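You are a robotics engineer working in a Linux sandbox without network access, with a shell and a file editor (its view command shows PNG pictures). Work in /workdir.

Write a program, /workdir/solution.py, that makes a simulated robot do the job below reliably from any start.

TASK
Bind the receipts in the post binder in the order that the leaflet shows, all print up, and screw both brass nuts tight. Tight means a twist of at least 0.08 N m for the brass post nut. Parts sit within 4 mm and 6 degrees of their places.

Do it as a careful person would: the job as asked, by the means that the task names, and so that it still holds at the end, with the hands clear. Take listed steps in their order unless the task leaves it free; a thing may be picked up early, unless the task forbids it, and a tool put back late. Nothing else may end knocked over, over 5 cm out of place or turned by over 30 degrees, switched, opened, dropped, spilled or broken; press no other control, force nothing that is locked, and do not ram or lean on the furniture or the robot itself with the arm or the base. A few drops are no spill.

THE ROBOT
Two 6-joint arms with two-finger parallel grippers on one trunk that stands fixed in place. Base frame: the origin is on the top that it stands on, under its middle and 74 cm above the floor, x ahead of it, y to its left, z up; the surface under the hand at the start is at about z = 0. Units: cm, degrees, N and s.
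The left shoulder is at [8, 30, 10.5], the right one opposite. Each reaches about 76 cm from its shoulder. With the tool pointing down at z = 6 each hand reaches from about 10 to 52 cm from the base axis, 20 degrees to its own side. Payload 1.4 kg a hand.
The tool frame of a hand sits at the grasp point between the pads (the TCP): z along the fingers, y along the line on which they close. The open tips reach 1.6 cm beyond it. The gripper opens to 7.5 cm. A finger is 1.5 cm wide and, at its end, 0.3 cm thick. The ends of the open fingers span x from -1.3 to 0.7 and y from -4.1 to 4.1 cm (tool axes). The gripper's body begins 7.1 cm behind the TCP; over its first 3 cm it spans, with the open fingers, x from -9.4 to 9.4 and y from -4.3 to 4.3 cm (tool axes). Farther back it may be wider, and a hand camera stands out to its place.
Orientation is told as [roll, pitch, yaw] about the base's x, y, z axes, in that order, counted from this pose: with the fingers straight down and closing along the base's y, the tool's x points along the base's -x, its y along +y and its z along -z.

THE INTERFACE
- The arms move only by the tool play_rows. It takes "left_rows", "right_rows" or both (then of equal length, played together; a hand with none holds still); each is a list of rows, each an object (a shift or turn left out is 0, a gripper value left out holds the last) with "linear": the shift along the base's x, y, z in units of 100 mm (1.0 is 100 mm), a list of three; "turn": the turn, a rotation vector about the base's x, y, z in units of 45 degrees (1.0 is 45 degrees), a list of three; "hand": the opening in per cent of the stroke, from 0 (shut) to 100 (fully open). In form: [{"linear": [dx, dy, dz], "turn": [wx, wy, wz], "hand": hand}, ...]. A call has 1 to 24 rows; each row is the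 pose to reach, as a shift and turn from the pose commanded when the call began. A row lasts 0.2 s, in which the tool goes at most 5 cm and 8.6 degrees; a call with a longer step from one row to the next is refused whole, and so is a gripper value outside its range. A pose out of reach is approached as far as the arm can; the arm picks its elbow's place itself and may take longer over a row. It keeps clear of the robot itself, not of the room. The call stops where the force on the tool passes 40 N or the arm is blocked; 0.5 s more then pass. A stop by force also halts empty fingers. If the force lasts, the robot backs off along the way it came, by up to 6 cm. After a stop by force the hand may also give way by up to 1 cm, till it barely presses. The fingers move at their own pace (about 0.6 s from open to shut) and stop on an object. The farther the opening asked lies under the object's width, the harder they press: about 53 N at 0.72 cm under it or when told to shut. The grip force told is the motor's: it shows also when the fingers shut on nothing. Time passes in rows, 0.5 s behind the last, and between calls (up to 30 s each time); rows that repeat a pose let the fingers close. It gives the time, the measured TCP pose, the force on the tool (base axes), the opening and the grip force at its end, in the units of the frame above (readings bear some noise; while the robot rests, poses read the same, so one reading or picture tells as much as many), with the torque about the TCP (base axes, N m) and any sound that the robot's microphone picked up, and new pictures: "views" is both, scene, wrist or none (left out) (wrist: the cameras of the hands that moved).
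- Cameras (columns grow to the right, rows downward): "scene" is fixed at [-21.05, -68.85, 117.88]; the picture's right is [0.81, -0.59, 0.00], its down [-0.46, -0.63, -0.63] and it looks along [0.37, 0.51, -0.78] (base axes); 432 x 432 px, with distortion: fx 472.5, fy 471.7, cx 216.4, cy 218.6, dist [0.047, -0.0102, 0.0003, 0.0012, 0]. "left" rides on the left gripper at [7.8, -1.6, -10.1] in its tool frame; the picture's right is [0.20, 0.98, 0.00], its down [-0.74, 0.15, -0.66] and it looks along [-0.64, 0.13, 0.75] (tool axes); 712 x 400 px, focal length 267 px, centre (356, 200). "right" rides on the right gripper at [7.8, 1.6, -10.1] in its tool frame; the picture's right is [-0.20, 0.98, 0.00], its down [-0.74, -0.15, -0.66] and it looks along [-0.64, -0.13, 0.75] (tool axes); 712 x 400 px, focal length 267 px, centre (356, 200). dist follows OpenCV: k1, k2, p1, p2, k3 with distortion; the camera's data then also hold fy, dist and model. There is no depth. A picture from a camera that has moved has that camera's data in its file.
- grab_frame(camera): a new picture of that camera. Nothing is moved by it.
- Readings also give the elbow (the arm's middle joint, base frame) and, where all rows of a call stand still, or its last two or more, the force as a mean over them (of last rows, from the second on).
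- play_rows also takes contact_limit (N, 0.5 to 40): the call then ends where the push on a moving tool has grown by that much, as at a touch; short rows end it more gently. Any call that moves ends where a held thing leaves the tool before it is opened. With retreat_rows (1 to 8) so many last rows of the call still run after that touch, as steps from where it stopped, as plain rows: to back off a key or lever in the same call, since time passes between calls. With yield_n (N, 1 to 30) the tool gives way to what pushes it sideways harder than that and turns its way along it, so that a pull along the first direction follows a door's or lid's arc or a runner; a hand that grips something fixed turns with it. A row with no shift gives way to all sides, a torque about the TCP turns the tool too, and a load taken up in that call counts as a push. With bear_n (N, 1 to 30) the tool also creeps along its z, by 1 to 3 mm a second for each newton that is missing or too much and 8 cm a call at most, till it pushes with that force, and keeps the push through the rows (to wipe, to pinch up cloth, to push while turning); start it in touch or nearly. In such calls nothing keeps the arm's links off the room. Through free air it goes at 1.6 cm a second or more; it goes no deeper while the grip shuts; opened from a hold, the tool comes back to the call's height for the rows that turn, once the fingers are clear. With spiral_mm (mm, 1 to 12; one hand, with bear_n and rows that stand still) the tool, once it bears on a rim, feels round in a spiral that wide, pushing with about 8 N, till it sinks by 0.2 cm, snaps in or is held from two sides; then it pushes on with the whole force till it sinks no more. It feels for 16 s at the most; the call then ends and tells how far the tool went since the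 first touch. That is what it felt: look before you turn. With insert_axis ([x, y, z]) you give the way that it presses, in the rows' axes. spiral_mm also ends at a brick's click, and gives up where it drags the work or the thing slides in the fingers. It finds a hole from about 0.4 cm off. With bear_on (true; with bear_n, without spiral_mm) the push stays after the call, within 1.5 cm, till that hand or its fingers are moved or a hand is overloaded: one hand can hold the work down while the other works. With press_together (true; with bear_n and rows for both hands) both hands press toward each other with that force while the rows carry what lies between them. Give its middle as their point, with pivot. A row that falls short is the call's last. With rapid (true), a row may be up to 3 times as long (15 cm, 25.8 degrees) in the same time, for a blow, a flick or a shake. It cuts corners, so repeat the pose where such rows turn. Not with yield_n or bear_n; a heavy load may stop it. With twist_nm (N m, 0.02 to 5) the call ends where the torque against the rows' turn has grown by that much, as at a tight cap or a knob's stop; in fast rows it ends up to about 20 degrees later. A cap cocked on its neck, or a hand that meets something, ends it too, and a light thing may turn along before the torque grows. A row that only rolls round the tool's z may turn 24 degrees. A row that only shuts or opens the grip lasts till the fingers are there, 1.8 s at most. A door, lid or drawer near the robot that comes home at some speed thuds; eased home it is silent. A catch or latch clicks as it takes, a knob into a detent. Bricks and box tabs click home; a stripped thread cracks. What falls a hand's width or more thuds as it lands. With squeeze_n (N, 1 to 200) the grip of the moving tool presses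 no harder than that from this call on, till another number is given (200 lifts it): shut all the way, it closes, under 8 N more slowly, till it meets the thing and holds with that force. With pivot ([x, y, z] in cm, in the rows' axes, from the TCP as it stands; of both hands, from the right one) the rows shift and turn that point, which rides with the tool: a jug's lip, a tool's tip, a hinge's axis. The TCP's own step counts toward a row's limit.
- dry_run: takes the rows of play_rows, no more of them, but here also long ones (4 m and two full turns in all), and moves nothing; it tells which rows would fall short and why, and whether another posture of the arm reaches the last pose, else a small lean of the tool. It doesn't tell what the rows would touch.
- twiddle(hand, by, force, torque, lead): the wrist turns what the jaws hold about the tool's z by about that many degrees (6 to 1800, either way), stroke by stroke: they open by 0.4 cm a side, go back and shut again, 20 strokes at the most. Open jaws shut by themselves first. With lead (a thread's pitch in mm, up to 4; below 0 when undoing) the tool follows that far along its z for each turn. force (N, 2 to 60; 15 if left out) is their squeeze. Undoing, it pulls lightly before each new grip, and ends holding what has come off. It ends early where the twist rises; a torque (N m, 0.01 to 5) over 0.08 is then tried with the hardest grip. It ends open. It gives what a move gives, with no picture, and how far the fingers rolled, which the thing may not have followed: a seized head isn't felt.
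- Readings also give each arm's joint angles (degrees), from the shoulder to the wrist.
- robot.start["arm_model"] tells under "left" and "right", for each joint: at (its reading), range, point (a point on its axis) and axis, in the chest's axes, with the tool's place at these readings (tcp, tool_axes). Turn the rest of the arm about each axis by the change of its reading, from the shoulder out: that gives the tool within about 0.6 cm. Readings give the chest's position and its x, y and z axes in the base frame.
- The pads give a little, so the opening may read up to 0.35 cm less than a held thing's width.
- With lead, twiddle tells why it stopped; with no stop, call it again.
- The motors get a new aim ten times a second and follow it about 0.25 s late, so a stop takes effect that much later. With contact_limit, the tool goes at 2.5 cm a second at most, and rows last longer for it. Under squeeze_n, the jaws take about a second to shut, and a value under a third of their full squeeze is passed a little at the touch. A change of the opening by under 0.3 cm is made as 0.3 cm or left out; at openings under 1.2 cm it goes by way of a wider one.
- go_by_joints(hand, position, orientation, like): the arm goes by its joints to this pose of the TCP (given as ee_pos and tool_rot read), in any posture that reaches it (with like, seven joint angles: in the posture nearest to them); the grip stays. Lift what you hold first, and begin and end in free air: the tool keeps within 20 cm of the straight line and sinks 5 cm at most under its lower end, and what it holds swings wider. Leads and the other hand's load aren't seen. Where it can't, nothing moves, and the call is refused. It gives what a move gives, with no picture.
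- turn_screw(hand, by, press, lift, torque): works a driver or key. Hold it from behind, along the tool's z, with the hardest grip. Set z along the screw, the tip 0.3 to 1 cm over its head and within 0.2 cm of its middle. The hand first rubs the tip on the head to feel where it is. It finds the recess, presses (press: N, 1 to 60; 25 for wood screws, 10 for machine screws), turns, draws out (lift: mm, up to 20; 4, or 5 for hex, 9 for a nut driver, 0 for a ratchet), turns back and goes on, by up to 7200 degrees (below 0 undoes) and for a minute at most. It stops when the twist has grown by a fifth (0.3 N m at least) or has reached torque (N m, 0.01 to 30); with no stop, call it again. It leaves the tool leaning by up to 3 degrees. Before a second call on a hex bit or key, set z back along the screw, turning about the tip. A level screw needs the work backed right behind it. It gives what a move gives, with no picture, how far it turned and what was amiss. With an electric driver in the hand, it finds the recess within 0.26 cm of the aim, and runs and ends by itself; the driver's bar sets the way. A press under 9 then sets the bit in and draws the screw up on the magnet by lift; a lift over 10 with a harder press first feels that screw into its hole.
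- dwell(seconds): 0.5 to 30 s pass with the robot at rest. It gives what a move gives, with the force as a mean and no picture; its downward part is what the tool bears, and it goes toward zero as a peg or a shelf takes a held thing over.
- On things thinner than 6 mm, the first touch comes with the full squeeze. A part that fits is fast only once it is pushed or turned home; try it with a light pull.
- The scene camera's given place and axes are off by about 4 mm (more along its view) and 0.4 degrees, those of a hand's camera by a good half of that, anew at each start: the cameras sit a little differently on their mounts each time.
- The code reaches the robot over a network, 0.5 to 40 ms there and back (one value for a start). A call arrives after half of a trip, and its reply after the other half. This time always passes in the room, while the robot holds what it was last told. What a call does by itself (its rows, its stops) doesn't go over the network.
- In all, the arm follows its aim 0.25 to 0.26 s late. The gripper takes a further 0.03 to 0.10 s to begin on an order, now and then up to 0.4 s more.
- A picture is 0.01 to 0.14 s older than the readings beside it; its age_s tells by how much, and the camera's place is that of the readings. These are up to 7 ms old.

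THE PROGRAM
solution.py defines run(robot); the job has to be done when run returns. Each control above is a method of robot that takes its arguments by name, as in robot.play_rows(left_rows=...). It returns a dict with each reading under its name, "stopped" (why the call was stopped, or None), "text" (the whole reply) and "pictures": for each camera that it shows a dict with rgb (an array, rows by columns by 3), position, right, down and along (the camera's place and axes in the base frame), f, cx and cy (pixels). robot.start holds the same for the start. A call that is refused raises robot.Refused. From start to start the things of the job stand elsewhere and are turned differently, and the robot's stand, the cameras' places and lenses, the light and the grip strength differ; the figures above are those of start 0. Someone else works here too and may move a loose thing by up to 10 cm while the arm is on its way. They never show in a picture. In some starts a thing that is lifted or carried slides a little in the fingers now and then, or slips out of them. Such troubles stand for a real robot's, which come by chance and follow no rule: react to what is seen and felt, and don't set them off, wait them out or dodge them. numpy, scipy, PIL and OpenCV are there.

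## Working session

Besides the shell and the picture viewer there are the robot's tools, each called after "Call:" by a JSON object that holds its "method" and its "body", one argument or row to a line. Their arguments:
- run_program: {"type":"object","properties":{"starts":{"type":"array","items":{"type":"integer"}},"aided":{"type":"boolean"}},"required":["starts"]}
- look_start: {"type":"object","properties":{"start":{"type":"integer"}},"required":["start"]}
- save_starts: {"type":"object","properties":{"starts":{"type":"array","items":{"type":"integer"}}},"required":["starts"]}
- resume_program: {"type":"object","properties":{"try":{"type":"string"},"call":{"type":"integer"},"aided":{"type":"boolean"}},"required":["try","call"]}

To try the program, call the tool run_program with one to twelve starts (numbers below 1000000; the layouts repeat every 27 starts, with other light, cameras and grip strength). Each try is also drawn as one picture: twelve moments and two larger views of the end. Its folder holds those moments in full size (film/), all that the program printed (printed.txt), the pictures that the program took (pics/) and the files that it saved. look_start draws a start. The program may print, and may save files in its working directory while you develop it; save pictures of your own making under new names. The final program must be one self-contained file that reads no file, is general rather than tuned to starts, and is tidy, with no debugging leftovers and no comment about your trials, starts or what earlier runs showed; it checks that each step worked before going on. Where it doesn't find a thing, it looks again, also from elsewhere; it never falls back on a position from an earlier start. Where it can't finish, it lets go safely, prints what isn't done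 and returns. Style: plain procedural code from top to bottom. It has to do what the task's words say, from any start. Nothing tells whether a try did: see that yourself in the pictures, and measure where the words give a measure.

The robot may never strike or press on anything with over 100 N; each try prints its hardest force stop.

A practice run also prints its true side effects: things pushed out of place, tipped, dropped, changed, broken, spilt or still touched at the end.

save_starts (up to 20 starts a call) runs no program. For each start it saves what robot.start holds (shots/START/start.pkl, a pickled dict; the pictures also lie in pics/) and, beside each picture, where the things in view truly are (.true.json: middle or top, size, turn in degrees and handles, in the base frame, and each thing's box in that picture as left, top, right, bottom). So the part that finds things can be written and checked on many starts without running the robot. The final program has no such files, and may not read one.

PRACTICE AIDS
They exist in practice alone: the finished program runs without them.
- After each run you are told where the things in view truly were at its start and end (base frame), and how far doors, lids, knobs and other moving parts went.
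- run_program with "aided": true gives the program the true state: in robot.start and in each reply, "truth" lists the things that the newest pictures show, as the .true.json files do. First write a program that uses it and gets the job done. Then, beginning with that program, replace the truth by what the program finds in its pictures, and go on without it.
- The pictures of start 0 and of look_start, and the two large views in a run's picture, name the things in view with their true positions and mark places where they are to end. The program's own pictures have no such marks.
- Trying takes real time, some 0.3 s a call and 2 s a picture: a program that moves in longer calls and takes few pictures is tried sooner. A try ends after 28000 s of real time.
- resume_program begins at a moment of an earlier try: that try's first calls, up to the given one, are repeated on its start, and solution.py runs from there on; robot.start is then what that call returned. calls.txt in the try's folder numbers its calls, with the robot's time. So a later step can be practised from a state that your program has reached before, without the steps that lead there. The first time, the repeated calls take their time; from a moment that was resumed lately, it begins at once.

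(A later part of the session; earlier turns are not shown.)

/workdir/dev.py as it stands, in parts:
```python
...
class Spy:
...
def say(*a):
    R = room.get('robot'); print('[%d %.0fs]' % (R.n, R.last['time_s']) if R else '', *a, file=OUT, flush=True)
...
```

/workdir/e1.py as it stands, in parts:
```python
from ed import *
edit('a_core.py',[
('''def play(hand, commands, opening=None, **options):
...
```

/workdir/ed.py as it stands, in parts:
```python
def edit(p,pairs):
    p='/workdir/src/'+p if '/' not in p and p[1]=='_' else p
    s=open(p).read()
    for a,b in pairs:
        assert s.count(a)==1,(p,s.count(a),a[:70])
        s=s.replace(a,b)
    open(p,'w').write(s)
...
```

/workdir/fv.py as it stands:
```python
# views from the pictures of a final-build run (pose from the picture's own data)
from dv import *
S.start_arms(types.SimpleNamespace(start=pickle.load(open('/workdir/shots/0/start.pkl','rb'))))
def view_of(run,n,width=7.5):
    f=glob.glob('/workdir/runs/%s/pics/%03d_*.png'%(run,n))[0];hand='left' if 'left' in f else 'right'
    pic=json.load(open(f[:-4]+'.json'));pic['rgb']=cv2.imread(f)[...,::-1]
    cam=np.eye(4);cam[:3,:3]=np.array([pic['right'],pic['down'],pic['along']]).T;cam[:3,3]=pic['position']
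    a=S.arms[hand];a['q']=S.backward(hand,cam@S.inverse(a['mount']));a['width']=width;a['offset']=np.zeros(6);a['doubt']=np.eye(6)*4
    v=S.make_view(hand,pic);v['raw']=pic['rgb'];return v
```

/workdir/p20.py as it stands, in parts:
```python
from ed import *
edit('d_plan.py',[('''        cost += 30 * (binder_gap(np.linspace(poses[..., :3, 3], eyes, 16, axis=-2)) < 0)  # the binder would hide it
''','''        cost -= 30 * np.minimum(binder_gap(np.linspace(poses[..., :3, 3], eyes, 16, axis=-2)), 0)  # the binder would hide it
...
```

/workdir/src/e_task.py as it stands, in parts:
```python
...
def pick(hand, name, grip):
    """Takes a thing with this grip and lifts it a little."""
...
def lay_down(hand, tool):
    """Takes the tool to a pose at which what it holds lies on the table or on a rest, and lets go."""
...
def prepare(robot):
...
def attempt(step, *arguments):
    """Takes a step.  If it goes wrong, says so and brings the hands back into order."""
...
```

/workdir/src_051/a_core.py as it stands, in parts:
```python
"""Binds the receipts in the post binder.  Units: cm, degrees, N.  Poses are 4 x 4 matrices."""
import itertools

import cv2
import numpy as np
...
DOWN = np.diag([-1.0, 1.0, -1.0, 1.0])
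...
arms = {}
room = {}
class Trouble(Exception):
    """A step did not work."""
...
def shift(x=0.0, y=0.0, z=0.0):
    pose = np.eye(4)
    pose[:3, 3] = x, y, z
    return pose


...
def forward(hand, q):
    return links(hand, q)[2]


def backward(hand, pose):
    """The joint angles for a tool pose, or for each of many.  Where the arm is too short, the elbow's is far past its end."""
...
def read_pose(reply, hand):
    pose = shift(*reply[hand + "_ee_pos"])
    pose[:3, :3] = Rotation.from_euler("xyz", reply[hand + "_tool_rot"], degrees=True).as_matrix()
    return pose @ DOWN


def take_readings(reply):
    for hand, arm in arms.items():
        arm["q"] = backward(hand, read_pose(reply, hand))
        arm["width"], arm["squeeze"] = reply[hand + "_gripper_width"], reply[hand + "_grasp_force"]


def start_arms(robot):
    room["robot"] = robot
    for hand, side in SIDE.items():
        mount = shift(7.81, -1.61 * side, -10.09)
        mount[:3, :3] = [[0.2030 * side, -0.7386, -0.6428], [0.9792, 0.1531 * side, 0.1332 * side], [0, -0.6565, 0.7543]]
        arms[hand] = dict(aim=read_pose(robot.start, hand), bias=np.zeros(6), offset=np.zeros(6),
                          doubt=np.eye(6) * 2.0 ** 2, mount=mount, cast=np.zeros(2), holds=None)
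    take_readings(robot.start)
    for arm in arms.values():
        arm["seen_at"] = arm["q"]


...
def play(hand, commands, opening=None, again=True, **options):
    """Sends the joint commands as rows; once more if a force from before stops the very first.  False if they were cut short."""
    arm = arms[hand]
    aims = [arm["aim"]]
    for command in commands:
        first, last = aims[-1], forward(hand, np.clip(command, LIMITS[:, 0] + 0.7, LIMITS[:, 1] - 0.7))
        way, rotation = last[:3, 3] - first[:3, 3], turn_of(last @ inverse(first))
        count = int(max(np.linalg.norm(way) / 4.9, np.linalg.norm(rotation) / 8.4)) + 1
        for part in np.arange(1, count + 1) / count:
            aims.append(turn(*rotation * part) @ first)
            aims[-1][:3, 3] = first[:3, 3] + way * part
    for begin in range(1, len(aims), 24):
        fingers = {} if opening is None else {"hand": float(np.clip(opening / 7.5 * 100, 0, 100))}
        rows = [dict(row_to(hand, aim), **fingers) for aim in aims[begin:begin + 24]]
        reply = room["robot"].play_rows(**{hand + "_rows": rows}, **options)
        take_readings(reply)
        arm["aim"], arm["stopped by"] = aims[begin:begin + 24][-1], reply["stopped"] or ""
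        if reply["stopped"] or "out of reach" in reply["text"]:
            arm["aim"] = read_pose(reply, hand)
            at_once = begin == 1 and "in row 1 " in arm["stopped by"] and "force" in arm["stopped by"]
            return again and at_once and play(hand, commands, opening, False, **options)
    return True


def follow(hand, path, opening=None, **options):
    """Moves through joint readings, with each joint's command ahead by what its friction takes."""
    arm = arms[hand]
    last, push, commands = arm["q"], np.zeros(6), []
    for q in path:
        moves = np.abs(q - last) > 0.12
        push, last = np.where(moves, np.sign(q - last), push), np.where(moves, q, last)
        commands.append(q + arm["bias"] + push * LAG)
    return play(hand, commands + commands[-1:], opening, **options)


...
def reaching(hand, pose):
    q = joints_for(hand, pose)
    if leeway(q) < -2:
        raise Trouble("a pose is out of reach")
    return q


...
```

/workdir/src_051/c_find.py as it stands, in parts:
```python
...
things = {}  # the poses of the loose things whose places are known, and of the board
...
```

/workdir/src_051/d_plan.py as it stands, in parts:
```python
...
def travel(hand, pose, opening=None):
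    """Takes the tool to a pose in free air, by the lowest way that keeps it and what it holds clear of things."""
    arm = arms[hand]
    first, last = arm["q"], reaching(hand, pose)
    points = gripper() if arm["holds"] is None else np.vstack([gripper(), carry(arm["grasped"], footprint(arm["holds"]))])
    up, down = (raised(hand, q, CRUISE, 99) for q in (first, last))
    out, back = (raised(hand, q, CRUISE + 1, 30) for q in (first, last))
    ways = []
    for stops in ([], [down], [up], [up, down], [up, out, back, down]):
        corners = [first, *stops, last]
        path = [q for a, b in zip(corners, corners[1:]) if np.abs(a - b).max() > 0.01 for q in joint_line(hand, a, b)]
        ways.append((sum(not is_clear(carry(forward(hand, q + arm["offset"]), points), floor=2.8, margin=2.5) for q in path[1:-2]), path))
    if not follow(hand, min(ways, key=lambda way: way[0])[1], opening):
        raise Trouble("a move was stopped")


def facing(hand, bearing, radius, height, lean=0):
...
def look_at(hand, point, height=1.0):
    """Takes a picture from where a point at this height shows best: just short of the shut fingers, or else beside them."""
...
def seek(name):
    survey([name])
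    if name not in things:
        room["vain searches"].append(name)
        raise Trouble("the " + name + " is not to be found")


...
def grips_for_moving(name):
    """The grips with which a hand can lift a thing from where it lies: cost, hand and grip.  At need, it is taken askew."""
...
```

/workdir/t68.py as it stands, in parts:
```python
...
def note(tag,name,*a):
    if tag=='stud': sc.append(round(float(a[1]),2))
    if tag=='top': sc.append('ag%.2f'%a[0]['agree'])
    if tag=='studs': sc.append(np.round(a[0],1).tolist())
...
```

```bash
cd /workdir && grep -n -B3 -A7 "out of reach, appro" runs/031_start6[058]/notes.txt runs/034_start278/notes.txt runs/038_start347/notes.txt | cut -c1-260 | head -90; cat t91.py
```

```text
runs/031_start60/notes.txt-533-[858 1755s] stroke 0 z 8.57 at 40 of 40 F [2.3, -3.7, 0.6] T [0.0, -0.17, 0.04] w 2.0 g 16.6 T[32.6, 17.2] y-92.0 t0 z[0.0, 8.3]
runs/031_start60/notes.txt-534-[863 1768s] top first nut ag 0.66 seen 1.00 d [-0.01  0.01 -0.05] [-0.31 -0.19 -0.  ] N[59.1, -15.9, 0.7] y-170.0 t0 z[0.0, 1.3] N[34.4, 21.7, 8.0] y-163.0 t0 z[7.4, 8.7] T[32.6, 17.2] y-92.0 t0 z[0.0, 8.3]
runs/031_start60/notes.txt-535-[865 1773s] stroke 1 z 8.52 at 5 of 40 F [5.1, 0.4, 2.9] T [-0.16, -0.17, -0.24] w 2.0 g 16.0 T[32.6, 17.2] y-92.0 t0 z[0.0, 8.3]
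runs/031_start60/notes.txt:536:[866 1775s]    !! play_rows None ["left hand out of reach, approached as far as the arm can: row 1 (row 1: the arm can't take that pose from this posture; short by 0.0 cm and 3.0 degrees)"]
runs/031_start60/notes.txt-537-[869 1779s] top first nut ag 0.60 seen 1.00 d [-0.03  0.1  -0.15] [-0.41 -0.3   0.  ] N[59.1, -15.9, 0.7] y-170.0 t0 z[0.0, 1.3] N[34.4, 21.7, 8.0] y-176.0 t0 z[7.4, 8.7] T[32.6, 17.2] y-92.0 t0 z[0.0, 8.3]
runs/031_start60/notes.txt-538-[872 1786s] stroke 2 z 8.37 at 4 of 10 F [1.4, -1.3, 0.3] T [0.09, 0.07, -0.02] w 2.07 g 22.7 T[32.6, 17.2] y-92.0 t0 z[0.0, 8.3]
runs/031_start60/notes.txt-539-[876 1791s] top first nut ag 0.66 seen 1.00 d [ 0.02 -0.09  0.11] [-0.5  -0.18  0.  ] N[59.1, -15.9, 0.7] y-170.0 t0 z[0.0, 1.3] N[34.4, 21.7, 8.0] y178.0 t0 z[7.4, 8.7] T[32.6, 17.2] y-92.0 t0 z[0.0, 8.3]
runs/031_start60/notes.txt-540-[878 1794s] stroke 3 z 8.48 at 1 of 10 F [1.6, -0.5, 0.8] T [0.02, -0.11, -0.1] w 2.0 g 23.1 T[32.4, 17.2] y-94.0 t0 z[0.0, 8.3]
runs/031_start60/notes.txt-541-[880 1797s] == plan second nut right straight lean 24 along -1 [4.   1.7  8.45] [ -0.   0. 140.] from [ 58.95 -15.55   1.3 ] [0. 0. 0.]
runs/031_start60/notes.txt-542-[883 1808s] stud  [-1.5 -0.5] 0.61
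runs/031_start60/notes.txt-543-[883 1808s] top cover ag 0.96 seen 0.59 d [-1.04 -0.03  0.25] [ 1.16  0.64 -1.43] T[32.4, 17.8] y-94.0 t0 z[6.1, 6.6] T[32.4, 17.2] y-94.0 t0 z[0.0, 8.3]
--
runs/038_start347/notes.txt-406-[691 1555s] stroke 0 turns 5.85 z 8.77 at 39 of 39 F [4.6, -3.3, 1.6] T [-0.07, -0.12, 0.05] w 2.0 g 16.7 T[31.9, -22.1] y-92.0 t0 z[0.0, 8.3]
runs/038_start347/notes.txt-407-[696 1568s] top first nut ag 0.91 seen 1.00 d [-0.04  0.02 -0.08] [-0.14 -0.09  0.  ] N[33.5, -25.6, 8.0] y139.0 t0 z[7.4, 8.7] N[33.8, -17.6, 8.0] y-104.0 t0 z[7.4, 8.7] T[31.9, -22.1] y-92.0 t0 z[0.0, 8.3]
runs/038_start347/notes.txt-408-[699 1586s] stroke 0 turns 6.50 z 8.69 at 39 of 39 F [5.3, -2.6, 2.5] T [-0.09, -0.09, 0.24] w 1.99 g 16.1 T[31.9, -22.1] y-92.0 t0 z[0.0, 8.3]
runs/038_start347/notes.txt:409:[700 1587s]    !! play_rows None ["right hand out of reach, approached as far as the arm can: row 1 (row 1: the arm can't take that pose from this posture; short by 0.0 cm and 3.0 degrees)"]
runs/038_start347/notes.txt-410-[704 1599s] top first nut ag 0.93 seen 1.00 d [-0.04  0.05 -0.05] [-0.   -0.09 -0.  ] N[33.5, -25.5, 8.0] y4.0 t0 z[7.4, 8.7] N[33.8, -17.5, 8.0] y-105.0 t0 z[7.4, 8.7] T[31.9, -22.1] y-92.0 t0 z[0.0, 8.3]
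runs/038_start347/notes.txt-411-[709 1611s] stroke 1 turns 6.53 z 8.64 at 2 of 39 F [2.8, 1.5, 0.4] T [-0.01, -0.11, -0.15] w 2.0 g 16.1 T[31.9, -22.1] y-92.0 t0 z[0.0, 8.3]
runs/038_start347/notes.txt-412-[713 1615s] top first nut ag 0.94 seen 1.00 d [0.02 0.01 0.03] [-0.14 -0.08  0.  ] N[33.5, -25.5, 8.0] y4.0 t0 z[7.4, 8.7] N[33.8, -17.5, 8.0] y-104.0 t0 z[7.4, 8.7] T[31.9, -22.1] y-92.0 t0 z[0.0, 8.3]
runs/038_start347/notes.txt-413-[718 1628s] stroke 2 turns 6.56 z 8.66 at 4 of 12 F [0.2, 0.8, -0.2] T [-0.05, 0.0, -0.03] w 1.98 g 27.0 T[31.9, -22.0] y-93.0 t0 z[0.0, 8.3]
runs/038_start347/notes.txt-414-[722 1633s] top first nut ag 0.96 seen 1.00 d [-0.09 -0.01  0.01] [-0.17 -0.1   0.  ] N[33.4, -25.5, 8.0] y4.0 t0 z[7.4, 8.7] N[33.8, -17.5, 8.0] y-105.0 t0 z[7.4, 8.7] T[31.9, -22.0] y-93.0 t0 z[0.0, 8.3]
runs/038_start347/notes.txt-415-[724 1638s] stroke 3 turns 6.58 z 8.67 at 3 of 12 F [-0.5, 0.3, -0.7] T [-0.07, -0.01, -0.03] w 1.98 g 28.2 T[31.9, -22.0] y-93.0 t0 z[0.0, 8.3]
runs/038_start347/notes.txt-416-[728 1642s] top first nut ag 0.89 seen 1.00 d [-0.    0.01 -0.  ] [-0.03 -0.02 -0.  ] N[33.4, -25.5, 8.0] y4.0 t0 z[7.4, 8.7] N[33.8, -17.5, 8.0] y-105.0 t0 z[7.4, 8.7] T[31.9, -22.0] y-93.0 t0 z[0.0, 8.3]
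from fv import *
run='054_start815'
for n in (550,553,631,637,644,661,664,670,678,681,687,689,716,719,725,727,754,756,758,760,768,770):
    v=view_of(run,n);a=S.arms[v['hand']];t=S.tool_pose(v['hand'])
    print(n,v['hand'],'tcp read',t[:3,3],'q',a['q'],'leeway %.1f'%S.leeway(a['q']))
```

```bash
cd /workdir && cat > solution.py <<'EOF'
import numpy as np
def run(robot):
    def go(tag, rows, **k):
        r = robot.play_rows(left_rows=rows, **k)
        extra = [l for l in r['text'].split('\n') if not l.startswith(('left_', 'right_', 'chest', 'time_s', 'stops so far')) and 'joints allow' not in l]
        print(tag, r['left_ee_pos'], r['left_tool_rot'], r['stopped'], extra)
        return r
    print('start', robot.start['left_ee_pos'], robot.start['left_tool_rot'])
    go('up', [{'linear': [0, 0, 0.4]}, {'linear': [0, 0, 0.8]}, {'linear': [0, 0, 0.8]}])
    go('zero', [{}])
    go('out 24', [{'linear': [0.3 * k, 0, 0]} for k in range(1, 9)])
    go('zero', [{}])
    go('back 24', [{'linear': [-0.3 * k, 0, 0]} for k in range(1, 9)] + [{'linear': [-2.4, 0, 0]}])
    r = go('zero', [{}])
    try:
        g = robot.go_by_joints(hand='left', position=[30, 30, 18], orientation=[0, 0, 0])
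        print('joints', g['left_ee_pos'], g['left_tool_rot'], g['stopped'], g['text'][:300])
    except robot.Refused as e: print('refused', e)
    go('zero', [{}])
    go('zero', [{}, {}, {}])
EOF
python3 - <<'EOF'
import re,numpy as np,collections
for run in ('056_start815','056_start819'):
    D=collections.defaultdict(list)
    for l in open(f'/workdir/runs/{run}/notes.txt'):
        m=re.search(r'play . (\S+) (\S+) cmd \[(.*?)\] read-cmd \[(.*?)\] dq \[(.*?)\]',l)
        if m:
            k='<'.join(m[1].split('<')[:2]); D[k].append([float(x) for x in m[4].split()]+[float(x) for x in m[5].split()])
    for k,v in D.items():
        v=np.array(v); n=np.linalg.norm(v[:,:3],axis=1)
        print(run,k,len(v),'norm med %.2f max %.2f'%(np.median(n),n.max()),'z %.2f..%.2f'%(v[:,2].min(),v[:,2].max()),'dq max',np.abs(v[:,3:]).max(axis=0))
EOF
```

```text
056_start815 follow<slide 61 norm med 0.86 max 1.85 z -1.82..1.17 dq max [0.51 2.44 2.92 2.2  1.11 1.15]
056_start815 follow<travel 88 norm med 0.58 max 1.27 z -1.12..1.20 dq max [0.84 2.96 4.08 2.8  1.37 1.36]
056_start815 approach<measure_binder 17 norm med 0.67 max 0.81 z 0.49..0.79 dq max [0.77 1.07 1.15 0.98 1.   1.02]
056_start815 approach<close_in 19 norm med 1.06 max 2.27 z 0.49..2.24 dq max [0.64 1.7  1.34 1.19 1.09 0.84]
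056_start815 approach<pick 32 norm med 1.24 max 2.65 z 0.46..2.60 dq max [0.66 1.95 2.14 2.08 2.38 1.  ]
056_start815 set_fingers<pick 18 norm med 1.10 max 2.73 z 0.47..2.62 dq max [0.61 1.67 1.62 0.82 1.25 0.86]
056_start815 approach<dip_onto_studs 49 norm med 0.58 max 0.79 z 0.38..0.78 dq max [0.78 1.04 0.98 0.98 1.13 0.98]
056_start815 dip<dip_onto_studs 29 norm med 0.30 max 1.33 z -0.09..1.33 dq max [0.39 2.53 0.74 0.65 0.52 0.55]
056_start815 dip<press_past_shoulders 23 norm med 1.09 max 2.40 z 0.06..2.39 dq max [0.39 4.01 1.77 1.93 0.33 0.48]
056_start815 set_fingers<lower 14 norm med 0.22 max 1.04 z -0.34..1.04 dq max [0.44 2.38 1.22 0.79 0.99 0.74]
056_start815 approach<lay_down 4 norm med 1.23 max 1.48 z 0.73..1.42 dq max [0.51 1.36 1.27 1.11 0.99 0.97]
056_start815 set_fingers<lay_down 4 norm med 1.45 max 1.73 z 0.85..1.59 dq max [0.96 1.45 1.36 1.2  1.61 1.01]
056_start815 dip<lift_off_studs 15 norm med 0.46 max 0.79 z -0.78..-0.22 dq max [0.35 1.9  0.46 0.66 0.24 0.72]
056_start815 set_fingers<jostle 1 norm med 0.37 max 0.37 z -0.34..-0.34 dq max [0.16 1.15 0.39 0.03 0.58 0.56]
056_start815 set_fingers<recover 3 norm med 0.41 max 1.74 z -0.09..1.71 dq max [0.52 1.65 0.35 0.67 0.87 0.82]
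056_start815 approach<centre_on_nut 27 norm med 0.69 max 0.87 z 0.49..0.86 dq max [0.76 1.37 1.03 0.82 1.13 1.63]
056_start815 set_fingers<tighten 48 norm med 0.51 max 0.79 z -0.29..0.75 dq max [0.66 1.31 0.96 1.39 0.87 2.2 ]
056_start815 follow<tighten 46 norm med 0.50 max 0.81 z -0.35..0.06 dq max [ 17.26   7.43   7.22   1.79   1.35 209.27]
056_start819 follow<slide 68 norm med 0.87 max 2.06 z -2.03..0.89 dq max [0.65 2.24 3.2  2.43 1.07 1.26]
056_start819 follow<travel 105 norm med 0.67 max 3.82 z -2.32..1.44 dq max [0.73 2.46 1.82 8.32 1.1  2.24]
056_start819 approach<measure_binder 19 norm med 0.95 max 1.37 z 0.78..1.35 dq max [0.56 1.46 1.07 0.87 1.03 0.99]
056_start819 approach<close_in 27 norm med 1.11 max 3.56 z 0.47..1.57 dq max [0.64 2.01 2.51 6.54 1.05 1.17]
056_start819 approach<pick 31 norm med 1.22 max 1.71 z 0.42..1.67 dq max [0.64 1.46 1.49 1.46 1.17 1.12]
056_start819 set_fingers<pick 21 norm med 1.16 max 1.54 z 0.40..1.48 dq max [0.56 1.41 1.46 1.61 0.92 1.  ]
056_start819 approach<dip_onto_studs 48 norm med 0.89 max 1.32 z 0.61..1.30 dq max [0.63 1.5  1.16 1.04 1.15 1.03]
056_start819 dip<dip_onto_studs 40 norm med 1.39 max 1.89 z 0.26..1.87 dq max [0.26 2.76 0.65 0.66 0.35 0.44]
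056_start819 dip<press_past_shoulders 15 norm med 0.49 max 2.62 z 0.33..2.59 dq max [0.27 3.37 1.44 1.46 1.07 0.42]
056_start819 dip<lift_off_studs 26 norm med 0.98 max 1.54 z -1.52..-0.51 dq max [0.31 1.95 0.68 0.62 0.53 0.37]
056_start819 set_fingers<lower 14 norm med 0.37 max 1.46 z -0.54..1.44 dq max [0.36 2.39 1.27 0.98 0.76 0.84]
056_start819 approach<lay_down 6 norm med 0.94 max 1.08 z 0.56..1.04 dq max [0.64 1.13 1.34 1.54 1.58 1.21]
056_start819 set_fingers<lay_down 6 norm med 0.81 max 1.35 z 0.63..1.01 dq max [0.77 1.01 1.26 1.68 0.91 1.09]
056_start819 set_fingers<recover 3 norm med 0.24 max 0.30 z -0.20..-0.14 dq max [0.17 0.52 0.17 0.54 0.16 0.67]
056_start819 set_fingers<jostle 1 norm med 0.52 max 0.52 z -0.51..-0.51 dq max [0.21 1.4  0.88 0.62 0.64 0.86]
056_start819 approach<centre_on_nut 25 norm med 0.98 max 1.18 z 0.78..1.17 dq max [0.68 1.7  1.22 0.95 0.93 1.02]
056_start819 set_fingers<tighten 48 norm med 0.66 max 0.95 z -0.60..0.94 dq max [0.44 1.5  1.24 0.92 0.9  1.45]
056_start819 follow<tighten 46 norm med 0.46 max 1.00 z -0.75..0.31 dq max [  5.71  15.08  21.27   7.17   1.38 106.06]
```

Call:
{"method": "run_program", "body": {
  "starts": [815]
}}

```text
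start 815: the program ran to its end; ended at 9 s after 9 calls; force stops 0; side effects: none; picture: runs/057_start815/film.png
truly, at the start (base frame, cm): green tab card middle [14.9, 61.0, 1.4], turned 23.0 degrees; green banded receipt bundle middle [48.3, -2.1, 0.5], turned -109.0 degrees; orange tab card middle [47.2, 51.8, 1.4], turned 0.0 degrees; orange banded receipt bundle middle [16.9, 11.4, 0.5], turned 12.0 degrees; blue tab card middle [21.6, 45.1, 1.4], turned 23.0 degrees; blue banded receipt bundle middle [33.4, -4.5, 0.5], turned -70.0 degrees; red tab card middle [47.2, 43.2, 1.4], turned 0.0 degrees; red banded receipt bundle middle [19.1, -10.2, 0.5], turned 140.0 degrees; yellow tab card middle [18.3, 53.1, 1.4], turned 23.0 degrees; yellow banded receipt bundle middle [42.5, 12.3, 0.5], turned 9.0 degrees; binder front cover middle [46.5, 60.4, 1.6], turned 0.0 degrees; steel clamp strip middle [40.6, 31.4, 1.6], turned -89.0 degrees; brass post nut middle [61.0, 2.0, 0.7], turned 165.0 degrees; brass post nut middle [51.4, -14.3, 0.7], turned -101.0 degrees; bar rest middle [40.6, 31.4, 0.7], turned -89.0 degrees; binder back board middle [32.5, 27.4, 4.1], turned -90.0 degrees
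truly, at the end (base frame, cm): green tab card middle [14.9, 61.0, 1.4], turned 23.0 degrees; green banded receipt bundle middle [48.3, -2.1, 0.5], turned -109.0 degrees; orange tab card middle [47.2, 51.8, 1.4], turned 0.0 degrees; orange banded receipt bundle middle [16.9, 11.4, 0.5], turned 12.0 degrees; blue tab card middle [21.6, 45.1, 1.4], turned 23.0 degrees; blue banded receipt bundle middle [33.4, -4.5, 0.5], turned -70.0 degrees; red tab card middle [47.2, 43.2, 1.4], turned 0.0 degrees; red banded receipt bundle middle [19.1, -10.2, 0.5], turned 140.0 degrees; yellow tab card middle [18.3, 53.1, 1.4], turned 23.0 degrees; yellow banded receipt bundle middle [42.5, 12.3, 0.5], turned 9.0 degrees; binder front cover middle [46.5, 60.4, 1.6], turned 0.0 degrees; steel clamp strip middle [40.6, 31.4, 1.6], turned -89.0 degrees; brass post nut middle [61.0, 2.0, 0.7], turned 165.0 degrees; brass post nut middle [51.4, -14.3, 0.7], turned -101.0 degrees; blue gear middle [33.5, -33.0, 0.9], turned -90.0 degrees; binder back board middle [32.5, 27.4, 4.1], turned -90.0 degrees
start [39.79, 29.36, 11.27] [-0.8, 0.6, 0.2]
up [40.35, 29.4, 15.28] [-0.9, -2.0, 0.3] None ['left hand out of reach, approached as far as the arm can: row 2 (row 2: joint 4 at its end (1 is at the shoulder); short by 4.2 cm and 0.0 degrees)']
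zero [40.35, 29.4, 15.27] [-0.9, -1.9, 0.3] None []
out 24 [40.65, 29.39, 15.06] [-0.9, -1.8, 0.3] None ['left hand out of reach, approached as far as the arm can: row 1 (row 1: joint 4 at its end (1 is at the shoulder); short by 2.5 cm and 0.0 degrees)']
zero [40.66, 29.4, 15.07] [-0.9, -1.9, 0.3] None []
back 24 [16.79, 29.32, 15.11] [-0.9, -0.8, 0.1] None []
zero [16.78, 29.32, 15.11] [-0.9, -0.8, 0.1] None []
joints [29.8, 29.66, 17.52] [-0.7, -0.1, 0.4] None time_s: 7.3
left_ee_pos: [29.8, 29.66, 17.52]
left_tool_rot: [-0.7, -0.1, 0.4]
left_ft_force: [-5.4, -0.8, -4.5]
left_torque: [-0.1, -0.04, 0.07]
left_gripper_width: 7.5
left_grasp_force: 0.1
left_joint angles: [0.2, 3.0, 0.0, 90.1, 86.8, 89.3, 0.6]
left_elbow: [9.4, 30.0, 36.91]
right_ee_pos: [39.8
zero [29.82, 29.67, 17.67] [-0.7, -0.2, 0.2] None []
zero [29.83, 29.67, 17.68] [-0.7, -0.2, 0.2] None []
```

```bash
cd /workdir && cp -r src src_054 && python3 - <<'EOF'
from ed import edit
edit('a_core.py',[
('''        arm["q"] = backward(hand, read_pose(reply, hand))
''','''        arm["q"], arm["angles"] = backward(hand, read_pose(reply, hand)), reply[hand + "_joint angles"]
'''),
('''        arms[hand] = dict(aim=read_pose(robot.start, hand), bias=np.zeros(6), offset=np.zeros(6),
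''','''        arms[hand] = dict(aim=read_pose(robot.start, hand), aim_is_guessed=False, bias=np.zeros(6), offset=np.zeros(6),
'''),
('''            arm["aim"] = read_pose(reply, hand)
            at_once =''','''            arm["aim"], arm["aim_is_guessed"] = read_pose(reply, hand), not reply["stopped"]
            at_once ='''),
('''def follow(hand, path, opening=None, **options):''','''def renew_aim(hand):
    """Rows count from the last command.  Where that is not known, or the tool rests far from it in free air, it is given anew."""
    arm = arms[hand]
    if not arm["aim_is_guessed"] and np.linalg.norm((forward(hand, arm["q"]) - arm["aim"])[:3, 3]) < 2.1:
        return
    orientation = Rotation.from_matrix((arm["aim"] @ DOWN)[:3, :3]).as_euler("xyz", degrees=True)
    note("renew", hand, arm["aim_is_guessed"] * 1.0, (forward(hand, arm["q"]) - arm["aim"])[:3, 3])
    try:
        reply = room["robot"].go_by_joints(hand=hand, position=arm["aim"][:3, 3].tolist(), orientation=orientation.tolist(), like=arm["angles"])
    except room["robot"].Refused:
        note("renew", hand, "refused")
        return
    take_readings(reply)
    note("renewed", hand, (forward(hand, arm["q"]) - arm["aim"])[:3, 3])
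    arm["aim"], arm["aim_is_guessed"] = read_pose(reply, hand) if reply["stopped"] else arm["aim"], False


def follow(hand, path, opening=None, **options):'''),
])
edit('d_plan.py',[
('''    arm = arms[hand]
    first, last = arm["q"], reaching(hand, pose)
''','''    renew_aim(hand)
    arm = arms[hand]
    first, last = arm["q"], reaching(hand, pose)
'''),
('''    if not follow(hand, min(ways, key=lambda way: way[0])[1], opening):
        raise Trouble("a move was stopped")
''','''    if not follow(hand, min(ways, key=lambda way: way[0])[1], opening):
        raise Trouble("a move was stopped")
    renew_aim(hand)
'''),
])
EOF
cat > r10.py <<'EOF'
_play = play
def play(hand, commands, opening=None, again=True, **options):
    import sys
    r = _play(hand, commands, opening, again, **options); R = room['robot']
    want = forward(hand, commands[-1]); d = (read_pose(R.last, hand) - want)[:3, 3]
    f = sys._getframe(1); who = f.f_code.co_name + '<' + f.f_back.f_code.co_name + '<' + f.f_back.f_back.f_code.co_name
    say('   play', hand[0], who, r, 'cmd', want[:3, 3], 'read-cmd', d, 'dq', arms[hand]['q'] - commands[-1], 'F', R.last[hand + '_ft_force'])
    return r
def run(robot):
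    try:
        R = Spy(robot); prepare(R); attempt(stand_ready); attempt(survey, ['board'])
        name = 'green bundle'; seek(name)
        cost, hand, grip = min(grips_for_moving(name), key=lambda g: g[0])
        arm = arms[hand]
        _set = set_fingers
        def spoil(h, opening, squeeze=200):
            _set(h, opening, squeeze); arm['aim'] = read_pose(R.last, h); arm['aim_is_guessed'] = True
        globals()['set_fingers'] = spoil
        pick(hand, name, grip)
        say('width', arm['width'], arm['squeeze'])
        lay_down(hand, shift(z=0.1) @ arm['took at'])
        globals()['set_fingers'] = _set
        look_at(hand, things['board'][:3, 3])
        for point in ([16, -12, 1], [55, -10, 1]):
            look_at(hand, np.array(point, float))
            arm['aim'] = shift(z=2.4) @ arm['aim']
            say('spoilt')
            look_at(hand, np.array(point, float) + [0, 5, 0])
            arm['aim_is_guessed'] = True; q = arm['q']; renew_aim(hand); say('no-op dq', arm['q'] - q)
    except Exception: say(traceback.format_exc())
    finally: say('end')
EOF
./mk r10.py; grep -n "read-cmd \[ *-\?[23]\.\|read-cmd \[[^]]* -[23]\.[0-9]*\]" runs/056_start819/notes.txt | cut -c1-220 | head
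```

```text
258:[215 376s]    play l follow<travel<close_in True cmd [ 27.29 -16.31   9.98] read-cmd [ 0.1   0.74 -2.32] dq [-0.32  2.46  0.22  1.01  0.61 -0.77] F [3.6, -5.3, -1.6]
514:[557 718s]    play l follow<travel<close_in True cmd [47.66  2.18  9.38] read-cmd [ 2.98 -2.12  1.09] dq [ 0.19 -0.11 -0.77 -8.32  0.73  0.55] F [-11.9, 7.1, -7.3]
515:[558 720s]    play l approach<close_in<pick True cmd [47.33  2.31  6.88] read-cmd [ 2.98 -1.83  0.65] dq [-0.48  0.93 -2.51 -6.54 -0.63 -0.77] F [-1.0, 1.5, -1.6]
705:[678 931s]    play l follow<slide<pick True cmd [40.03  2.46  7.89] read-cmd [-0.03  0.35 -2.03] dq [ 0.01  2.24  0.7  -0.44  1.05  0.72] F [1.4, 0.4, -5.1]
```

Call:
{"method": "run_program", "body": {
  "starts": [815]
}}

```text
start 815: the program ran to its end; ended at 67 s after 37 calls; force stops 0; side effects: none; picture: runs/058_start815/film.png
truly, at the start (base frame, cm): green tab card middle [14.9, 61.0, 1.4], turned 23.0 degrees; green banded receipt bundle middle [48.3, -2.1, 0.5], turned -109.0 degrees; orange tab card middle [47.2, 51.8, 1.4], turned 0.0 degrees; orange banded receipt bundle middle [16.9, 11.4, 0.5], turned 12.0 degrees; blue tab card middle [21.6, 45.1, 1.4], turned 23.0 degrees; blue banded receipt bundle middle [33.4, -4.5, 0.5], turned -70.0 degrees; red tab card middle [47.2, 43.2, 1.4], turned 0.0 degrees; red banded receipt bundle middle [19.1, -10.2, 0.5], turned 140.0 degrees; yellow tab card middle [18.3, 53.1, 1.4], turned 23.0 degrees; yellow banded receipt bundle middle [42.5, 12.3, 0.5], turned 9.0 degrees; binder front cover middle [46.5, 60.4, 1.6], turned 0.0 degrees; steel clamp strip middle [40.6, 31.4, 1.6], turned -89.0 degrees; brass post nut middle [61.0, 2.0, 0.7], turned 165.0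 degrees; brass post nut middle [51.4, -14.3, 0.7], turned -101.0 degrees; bar rest middle [40.6, 31.4, 0.7], turned -89.0 degrees; binder back board middle [32.5, 27.4, 4.1], turned -90.0 degrees
truly, at the end (base frame, cm): green tab card middle [14.9, 61.0, 1.4], turned 23.0 degrees; green banded receipt bundle middle [48.4, -2.0, 0.5], turned -109.0 degrees; orange tab card middle [47.2, 51.8, 1.4], turned 0.0 degrees; orange banded receipt bundle middle [16.9, 11.4, 0.5], turned 12.0 degrees; blue tab card middle [21.6, 45.1, 1.4], turned 23.0 degrees; blue banded receipt bundle middle [33.4, -4.5, 0.5], turned -70.0 degrees; red tab card middle [47.2, 43.2, 1.4], turned 0.0 degrees; red banded receipt bundle middle [19.1, -10.2, 0.5], turned 140.0 degrees; yellow tab card middle [18.3, 53.1, 1.4], turned 23.0 degrees; yellow banded receipt bundle middle [42.5, 12.3, 0.5], turned 9.0 degrees; binder front cover middle [46.5, 60.4, 1.6], turned 0.0 degrees; steel clamp strip middle [40.6, 31.4, 1.6], turned -89.0 degrees; brass post nut middle [61.0, 2.0, 0.7], turned 165.0 degrees; brass post nut middle [51.4, -14.3, 0.7], turned -101.0 degrees; card rest middle [17.6, 52.8, 0.7], turned -67.0 degrees; binder back board middle [32.5, 27.4, 4.1], turned -90.0 degrees
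```

```bash
cd /workdir; cut -c1-200 runs/058_start815/notes.txt | tail -48; sed -n '505,522p' runs/056_start819/notes.txt | cut -c1-220; sed -n '253,262p' runs/056_start819/notes.txt | cut -c1-220
```

```text
[0 0s] mount left [-0.22 -0.05  0.29 -0.01 -0.16 -0.04]
[0 0s] mount right [-0.12  0.08 -0.23 -0.05 -0.28 -0.23]
[1 8s]    play l follow<slide<stand_ready True cmd [39.81 29.36 14.13] read-cmd [-0.12  0.03  0.07] dq [-0.05 -1.46  1.77 -1.41  0.    0.05] F [-9.1, -0.1, -4.2]
[2 11s]    play l follow<travel<stand_ready True cmd [26.11 29.76 14.54] read-cmd [ 0.28 -0.17 -0.  ] dq [ 0.34  1.52 -1.18  0.67 -0.01  0.64] F [4.8, -1.0, 3.1]
[3 12s]    play r follow<slide<stand_ready True cmd [ 39.72 -29.32  16.09] read-cmd [ 0.03 -0.06 -1.28] dq [-0.07  1.3   1.37 -0.88  0.05 -0.07] F [0.4, -0.6, -4.4]
[4 15s]    play r follow<travel<stand_ready True cmd [ 24.88 -29.82  14.68] read-cmd [0.1  0.21 0.17] dq [ 0.42  1.06 -1.13  0.96 -0.    0.92] F [5.7, 3.1, 4.2]
[5 18s]    play r follow<travel<make_way_for True cmd [ 17.12 -45.31  12.58] read-cmd [0.38 0.04 0.37] dq [ 0.43  0.16 -1.04  0.58 -0.55  0.37] F [2.0, -0.4, 2.4]
[6 19s]    play l follow<travel<look_at True cmd [35.92 27.08 12.83] read-cmd [-0.62  0.15 -0.1 ] dq [-0.66 -0.5   0.95  0.51 -0.72  0.61] F [-7.7, 2.0, -4.0]
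[8 25s]    play l follow<travel<make_way_for True cmd [12.65 49.53 12.74] read-cmd [ 0.2  -0.04  0.18] dq [ 0.27  0.63 -0.87  0.85 -0.53 -0.56] F [2.0, 2.9, 2.6]
[9 29s]    play r follow<travel<look_at True cmd [40.42 -5.93 12.42] read-cmd [-0.36 -0.21  0.34] dq [-0.21 -2.55  3.53 -1.8  -0.67 -0.18] F [-10.9, -7.1, -5.9]
[11 34s]    play r follow<travel<close_in True cmd [48.4  -2.08  7.35] read-cmd [-0.16 -0.26  1.22] dq [ 0.19 -1.32 -0.48  1.17  1.22  0.81] F [-2.9, 0.0, 1.9]
[12 36s]    play r approach<close_in<pick True cmd [47.81 -2.28  5.5 ] read-cmd [ 0.12 -0.11  1.69] dq [-0.42 -1.59 -0.8   1.08 -0.88 -0.88] F [-0.1, -1.5, 3.1]
[13 36s] close green bundle [-0.03 -0.19 -0.  ] [ 0.   0.  -0.5] 
[14 39s]    play r approach<pick<run True cmd [47.7  -2.11  0.73] read-cmd [ 0.27 -0.15  1.43] dq [-0.5  -1.61 -0.2   0.57 -0.72 -0.72] F [-1.8, -2.2, 4.0]
[15 41s]    play r set_fingers<spoil<pick True cmd [47.7  -2.11  0.73] read-cmd [ 0.3  -0.14  1.42] dq [-0.48 -1.6  -0.19  0.49 -0.63 -0.69] F [-4.2, -3.1, 2.6]
[15 41s] gripped [-0.   -0.17 -0.16] F [-4.2, -3.1, 2.6] T [0.08, 0.02, 0.17] w 5.52 g 49.6
[16 42s]    play r follow<slide<pick True cmd [48.05 -1.67  7.95] read-cmd [-0.21 -0.26 -1.75] dq [ 0.14  1.06  1.74 -1.18  0.99  1.01] F [-7.8, -6.1, -3.2]
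[17 42s] held green bundle ag 0.91 seen 0.90 d [0.02 0.08 0.02] [0.39 0.3  0.14]  
[17 42s] width 5.52 50.4
[17 42s] renew right 1.0 [-0.21 -0.26 -1.75]
[18 43s] renewed right [-0.17 -0.4  -1.53]
[19 44s]    play r follow<travel<lay_down True cmd [48.09 -2.3   6.94] read-cmd [-0.09  0.12 -0.5 ] dq [ 0.22  1.29 -1.3   1.19 -0.01 -0.72] F [7.9, 5.4, 2.1]
[20 47s]    play r approach<lay_down<run True cmd [47.71 -2.21  0.73] read-cmd [0.21 0.05 1.42] dq [-0.31 -1.32 -0.7   0.91 -0.83 -0.67] F [2.8, 0.1, 4.7]
[21 48s]    play r set_fingers<spoil<lay_down True cmd [47.71 -2.21  0.73] read-cmd [-0.22  0.06  1.55] dq [-0.23 -1.55 -0.71  1.82 -1.34 -0.41] F [-0.6, 0.6, 0.8]
[22 49s]    play r follow<slide<lay_down True cmd [48.48 -2.48  7.85] read-cmd [-0.02  0.08 -2.31] dq [ 0.26  1.34  2.7  -3.06  0.7   0.97] F [-5.7, -2.8, -4.4]
[22 49s] renew right 1.0 [-0.02  0.08 -2.31]
[23 50s] renewed right [-0.03  0.05 -1.33]
[24 53s]    play r follow<travel<look_at True cmd [27.33 20.66 12.57] read-cmd [-0.02  0.14  1.  ] dq [-0.07 -0.91 -0.21 -0.28 -0.74 -0.96] F [-5.3, -14.6, -6.1]
[26 57s]    play r follow<travel<look_at True cmd [ 15.92 -12.18  12.79] read-cmd [ 0.04  0.53 -0.11] dq [ 0.51  0.61 -0.35 -0.74 -0.27 -0.57] F [3.1, 5.2, 1.9]
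[27 57s] spoilt
[27 57s] renew right 0.0 [ 0.04  0.53 -2.51]
[28 58s] renewed right [ 0.06  0.36 -0.67]
[29 59s]    play r follow<travel<look_at True cmd [16.43 -6.2  12.68] read-cmd [-0.55 -0.87 -0.02] dq [-0.28 -1.2   1.46  0.85 -0.92  0.28] F [-2.2, -6.2, -3.8]
[30 59s] renew right 1.0 [-0.55 -0.87 -0.02]
[31 60s] renewed right [-0.48 -0.77 -0.04]
[31 60s] no-op dq [-0.05  0.17 -0.15 -0.12 -0.   -0.05]
[32 64s]    play r follow<travel<look_at True cmd [ 51.43 -11.72  12.4 ] read-cmd [0.06 0.2  0.64] dq [ 0.3  -0.98  0.45 -0.67  0.52  0.7 ] F [-12.7, -4.2, -5.7]
[33 64s] spoilt
[34 65s]    play r follow<travel<look_at True cmd [51.66 -5.94 12.57] read-cmd [-0.12 -0.32 -3.67] dq [ 0.07 -2.51 13.02 -8.1   0.9  -0.43] F [10.7, 5.0, 3.0]
[34 65s] renew right 0.0 [-0.12 -0.32 -3.67]
[35 66s] renewed right [0.66 0.01 1.4 ]
[36 66s] renew right 1.0 [0.66 0.01 1.4 ]
[37 67s] renewed right [ 0.17 -0.23  0.59]
[37 67s] no-op dq [ 0.01  0.85 -0.19  1.54  0.    0.01]
[37 67s] end
[551 706s]    play l follow<travel<measure_binder True cmd [34.22  6.72 13.28] read-cmd [ 0.11 -0.08 -0.35] dq [ 0.41  1.53 -1.21  0.88  1.1   0.93] F [6.4, -5.9, 3.2]
[552 709s]    play l approach<measure_binder<bind True cmd [33.93  7.02 10.76] read-cmd [0.14 0.01 0.92] dq [-0.46 -0.88 -0.94  0.78 -0.78 -0.84] F [1.2, 0.7, 1.4]
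[553 709s] stud  [-1.5 -1.5] 0.6
[553 709s] stud  [ 0.75 -0.25] 0.71
[553 709s] top cover ag 0.94 seen 0.84 d [ 0.14  0.05 -0.17] [-0.53 -0.32 -1.35]  
[553 709s] studs  [-1.29 -1.94  0.9  -0.19] [-0.06 -0.02  0.03  0.93]
[554 713s]    play l follow<travel<close_in True cmd [46.23  2.85  8.17] read-cmd [-0.15 -0.11  1.02] dq [ 0.4  -0.94 -0.56  0.58  0.64  0.63] F [2.0, -1.7, 3.7]
[555 715s]    play l approach<close_in<pick True cmd [45.75  3.1   6.56] read-cmd [0.01 0.2  0.93] dq [-0.36 -0.69 -0.93  1.24 -0.59 -0.81] F [-5.1, 4.1, 0.5]
[556 715s] close strip [-0.66 -1.46  0.09] [ 0.    0.   -0.14] 
[557 718s]    play l follow<travel<close_in True cmd [47.66  2.18  9.38] read-cmd [ 2.98 -2.12  1.09] dq [ 0.19 -0.11 -0.77 -8.32  0.73  0.55] F [-11.9, 7.1, -7.3]
[558 720s]    play l approach<close_in<pick True cmd [47.33  2.31  6.88] read-cmd [ 2.98 -1.83  0.65] dq [-0.48  0.93 -2.51 -6.54 -0.63 -0.77] F [-1.0, 1.5, -1.6]
[559 720s] close strip [0.15 0.32 0.11] [ 0.    0.   -0.24] 
[560 723s]    play l approach<pick<bind True cmd [46.68  2.81  3.14] read-cmd [0.14 0.16 1.06] dq [-0.44 -1.1  -0.42  0.73 -0.67 -0.77] F [-6.4, 4.2, -0.1]
[561 726s]    play l approach<pick<bind True cmd [47.02  2.56  2.93] read-cmd [0.34 0.01 1.31] dq [-0.41 -1.12 -0.91  0.63 -0.64 -0.98] F [1.1, 0.3, 3.4]
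[562 728s]    play l approach<pick<bind True cmd [47.15  2.48  2.71] read-cmd [0.24 0.17 1.19] dq [-0.47 -1.19 -0.51  0.67 -0.53 -0.77] F [-7.1, 6.2, 0.1]
[563 729s]    play l set_fingers<pick<bind True cmd [47.15  2.48  2.71] read-cmd [0.23 0.18 1.06] dq [-0.48 -0.88 -0.8   0.85 -0.53 -0.61] F [-11.6, 9.9, -0.2]
[563 729s] gripped [-0.31  0.29  0.1 ] F [-11.6, 9.9, -0.2] T [-0.09, -0.04, -0.11] w 1.48 g 51.9
[564 731s]    !! play_rows stopped in row 3 (left hand): the held thing left the tool; the commanded pose is now the measured one ['stopped in row 3 (left hand): the held thing left the tool; the commanded pose is now th
[210 364s] top blue card ag 0.91 seen 0.98 d [ 0.05 -0.09 -0.11] [ 0.22 -0.76  0.11]  
[210 364s] studs  [0.41 1.75 0.71 1.12] [0.08 0.06 0.02 0.15]
[212 372s]    play l follow<travel<close_in True cmd [ 29.06 -14.33   7.18] read-cmd [0.19 0.1  1.44] dq [-0.52 -1.36 -0.6   0.55 -0.78 -0.72] F [0.6, 0.3, 2.4]
[213 374s]    play l approach<close_in<pick True cmd [ 28.8  -13.92   5.45] read-cmd [0.33 0.03 1.51] dq [-0.55 -1.23 -1.01  0.68 -0.58 -0.96] F [1.0, 0.4, 2.7]
[214 374s] close blue bundle [-1.73  0.36  0.01] [ 0.    0.   -0.33] 
[215 376s]    play l follow<travel<close_in True cmd [ 27.29 -16.31   9.98] read-cmd [ 0.1   0.74 -2.32] dq [-0.32  2.46  0.22  1.01  0.61 -0.77] F [3.6, -5.3, -1.6]
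[216 378s]    play l approach<close_in<pick True cmd [ 27.12 -15.     5.42] read-cmd [0.3  0.02 1.38] dq [-0.59 -1.27 -0.6   0.42 -0.79 -0.68] F [1.3, -0.1, 2.3]
[217 378s] close blue bundle [-0.01 -0.03  0.01] [ 0.    0.   -0.03] 
[218 381s]    play l approach<pick<bind True cmd [ 27.09 -15.     1.01] read-cmd [ 0.39 -0.09  1.41] dq [-0.61 -1.28 -0.64  0.45 -0.79 -0.86] F [2.0, -0.4, 3.0]
[219 383s]    play l set_fingers<pick<bind True cmd [ 27.09 -15.     1.01] read-cmd [ 0.31 -0.13  1.37] dq [-0.47 -1.3  -0.54  0.38 -0.67 -0.63] F [-3.1, 6.4, 1.8]
```

```bash
cd /workdir && python3 - <<'EOF'
from ed import edit
edit('a_core.py',[
('import itertools\n','import itertools\nimport re\n'),
('''def play(hand, commands, opening=None, again=True, **options):''','''def aim_after_cut(hand, reply, aims):
    """The last command of a call that was cut short: at the tool after a stop, else short of a row by as much as the reply tells."""
    pose, short = read_pose(reply, hand), re.search(r"row (\\d+): .*?short by (\\d+\\.?\\d*) cm", reply["text"])
    if short and not reply["stopped"]:
        way = aims[int(short[1]) - 1][:3, 3] - pose[:3, 3]
        pose[:3, 3] += way * max(1 - float(short[2]) / (np.linalg.norm(way) + 1e-6), 0)
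    return pose


def play(hand, commands, opening=None, again=True, **options):'''),
('''arm["aim"], arm["aim_is_guessed"] = read_pose(reply, hand), not reply["stopped"]''','''arm["aim"], arm["aim_is_guessed"] = aim_after_cut(hand, reply, aims[begin:]), not reply["stopped"]'''),
])
EOF
./mkfinal && python3 lint.py; diff solution_054.py solution.py; python3 - <<'EOF'
import sys; sys.path.insert(0,'/workdir')
import solution as S, numpy as np
rep={'left_ee_pos':[40,10,3.0],'left_tool_rot':[0,0,0],'stopped':None}
aims=[S.shift(40,10,0.6),S.shift(45,10,0.6)]
for t in ["left hand out of reach, approached as far as the arm can: row 1 (row 1: the arm can't take that pose from this posture; short by 0.0 cm and 3.0 degrees)",
          "left hand out of reach, approached as far as the arm can: row 2 (row 2: joint 4 at its end (1 is at the shoulder); short by 4.2 cm and 0.0 degrees)",
          "left hand out of reach, approached as far as the arm can: row 2 (row 2: the arm would meet the robot's body; short by 14 cm and 0.0 degrees)","left hand out of reach"]:
    print(S.aim_after_cut('left',dict(rep,text=t),aims)[:3,3])
EOF
cp solution.py solution_059.py
```

```text
1975 lines
unused top ['run']
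twice []
longest 146 lines 1975
[]
['def footprint(name):', 'points = gripper() if arm["holds"] is None else np.vstack([gripper(), carry(arm["grasped"], footprint(arm["holds"]))])', 'points = carry_each(spots, footprint(name))', 'view, points = look_at(hand, spot[:3, 3]), carry(spot, footprint(name))', 'return to_shoulder < 14.2 and gap_to(carry(things[name], footprint(name)), things["board"], "board") < 6', 'print(*arguments, "-", trouble)', 'print("while clearing up -", further)', 'print("Not done: " + "; ".join(undone) if undone else "The receipts are bound and both nuts are tight.")']
2a3
> import re
147c148
<         arm["q"] = backward(hand, read_pose(reply, hand))
---
>         arm["q"], arm["angles"] = backward(hand, read_pose(reply, hand)), reply[hand + "_joint angles"]
156c157
<         arms[hand] = dict(aim=read_pose(robot.start, hand), bias=np.zeros(6), offset=np.zeros(6),
---
>         arms[hand] = dict(aim=read_pose(robot.start, hand), aim_is_guessed=False, bias=np.zeros(6), offset=np.zeros(6),
167a169,177
> def aim_after_cut(hand, reply, aims):
>     """The last command of a call that was cut short: at the tool after a stop, else short of a row by as much as the reply tells."""
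>     pose, short = read_pose(reply, hand), re.search(r"row (\d+): .*?short by (\d+\.?\d*) cm", reply["text"])
>     if short and not reply["stopped"]:
>         way = aims[int(short[1]) - 1][:3, 3] - pose[:3, 3]
>         pose[:3, 3] += way * max(1 - float(short[2]) / (np.linalg.norm(way) + 1e-6), 0)
>     return pose
> 
> 
186c196
<             arm["aim"] = read_pose(reply, hand)
---
>             arm["aim"], arm["aim_is_guessed"] = aim_after_cut(hand, reply, aims[begin:]), not reply["stopped"]
191a202,215
> def renew_aim(hand):
>     """Rows count from the last command.  Where that is not known, or the tool rests far from it in free air, it is given anew."""
>     arm = arms[hand]
>     if not arm["aim_is_guessed"] and np.linalg.norm((forward(hand, arm["q"]) - arm["aim"])[:3, 3]) < 2.1:
>         return
>     orientation = Rotation.from_matrix((arm["aim"] @ DOWN)[:3, :3]).as_euler("xyz", degrees=True)
>     try:
>         reply = room["robot"].go_by_joints(hand=hand, position=arm["aim"][:3, 3].tolist(), orientation=orientation.tolist(), like=arm["angles"])
>     except room["robot"].Refused:
>         return
>     take_readings(reply)
>     arm["aim"], arm["aim_is_guessed"] = read_pose(reply, hand) if reply["stopped"] else arm["aim"], False
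> 
> 
1053a1078
>     renew_aim(hand)
1065a1091
>     renew_aim(hand)
[40.  10.   0.6]
[41.21360384 10.          2.41747016]
[40. 10.  3.]
[40. 10.  3.]
```

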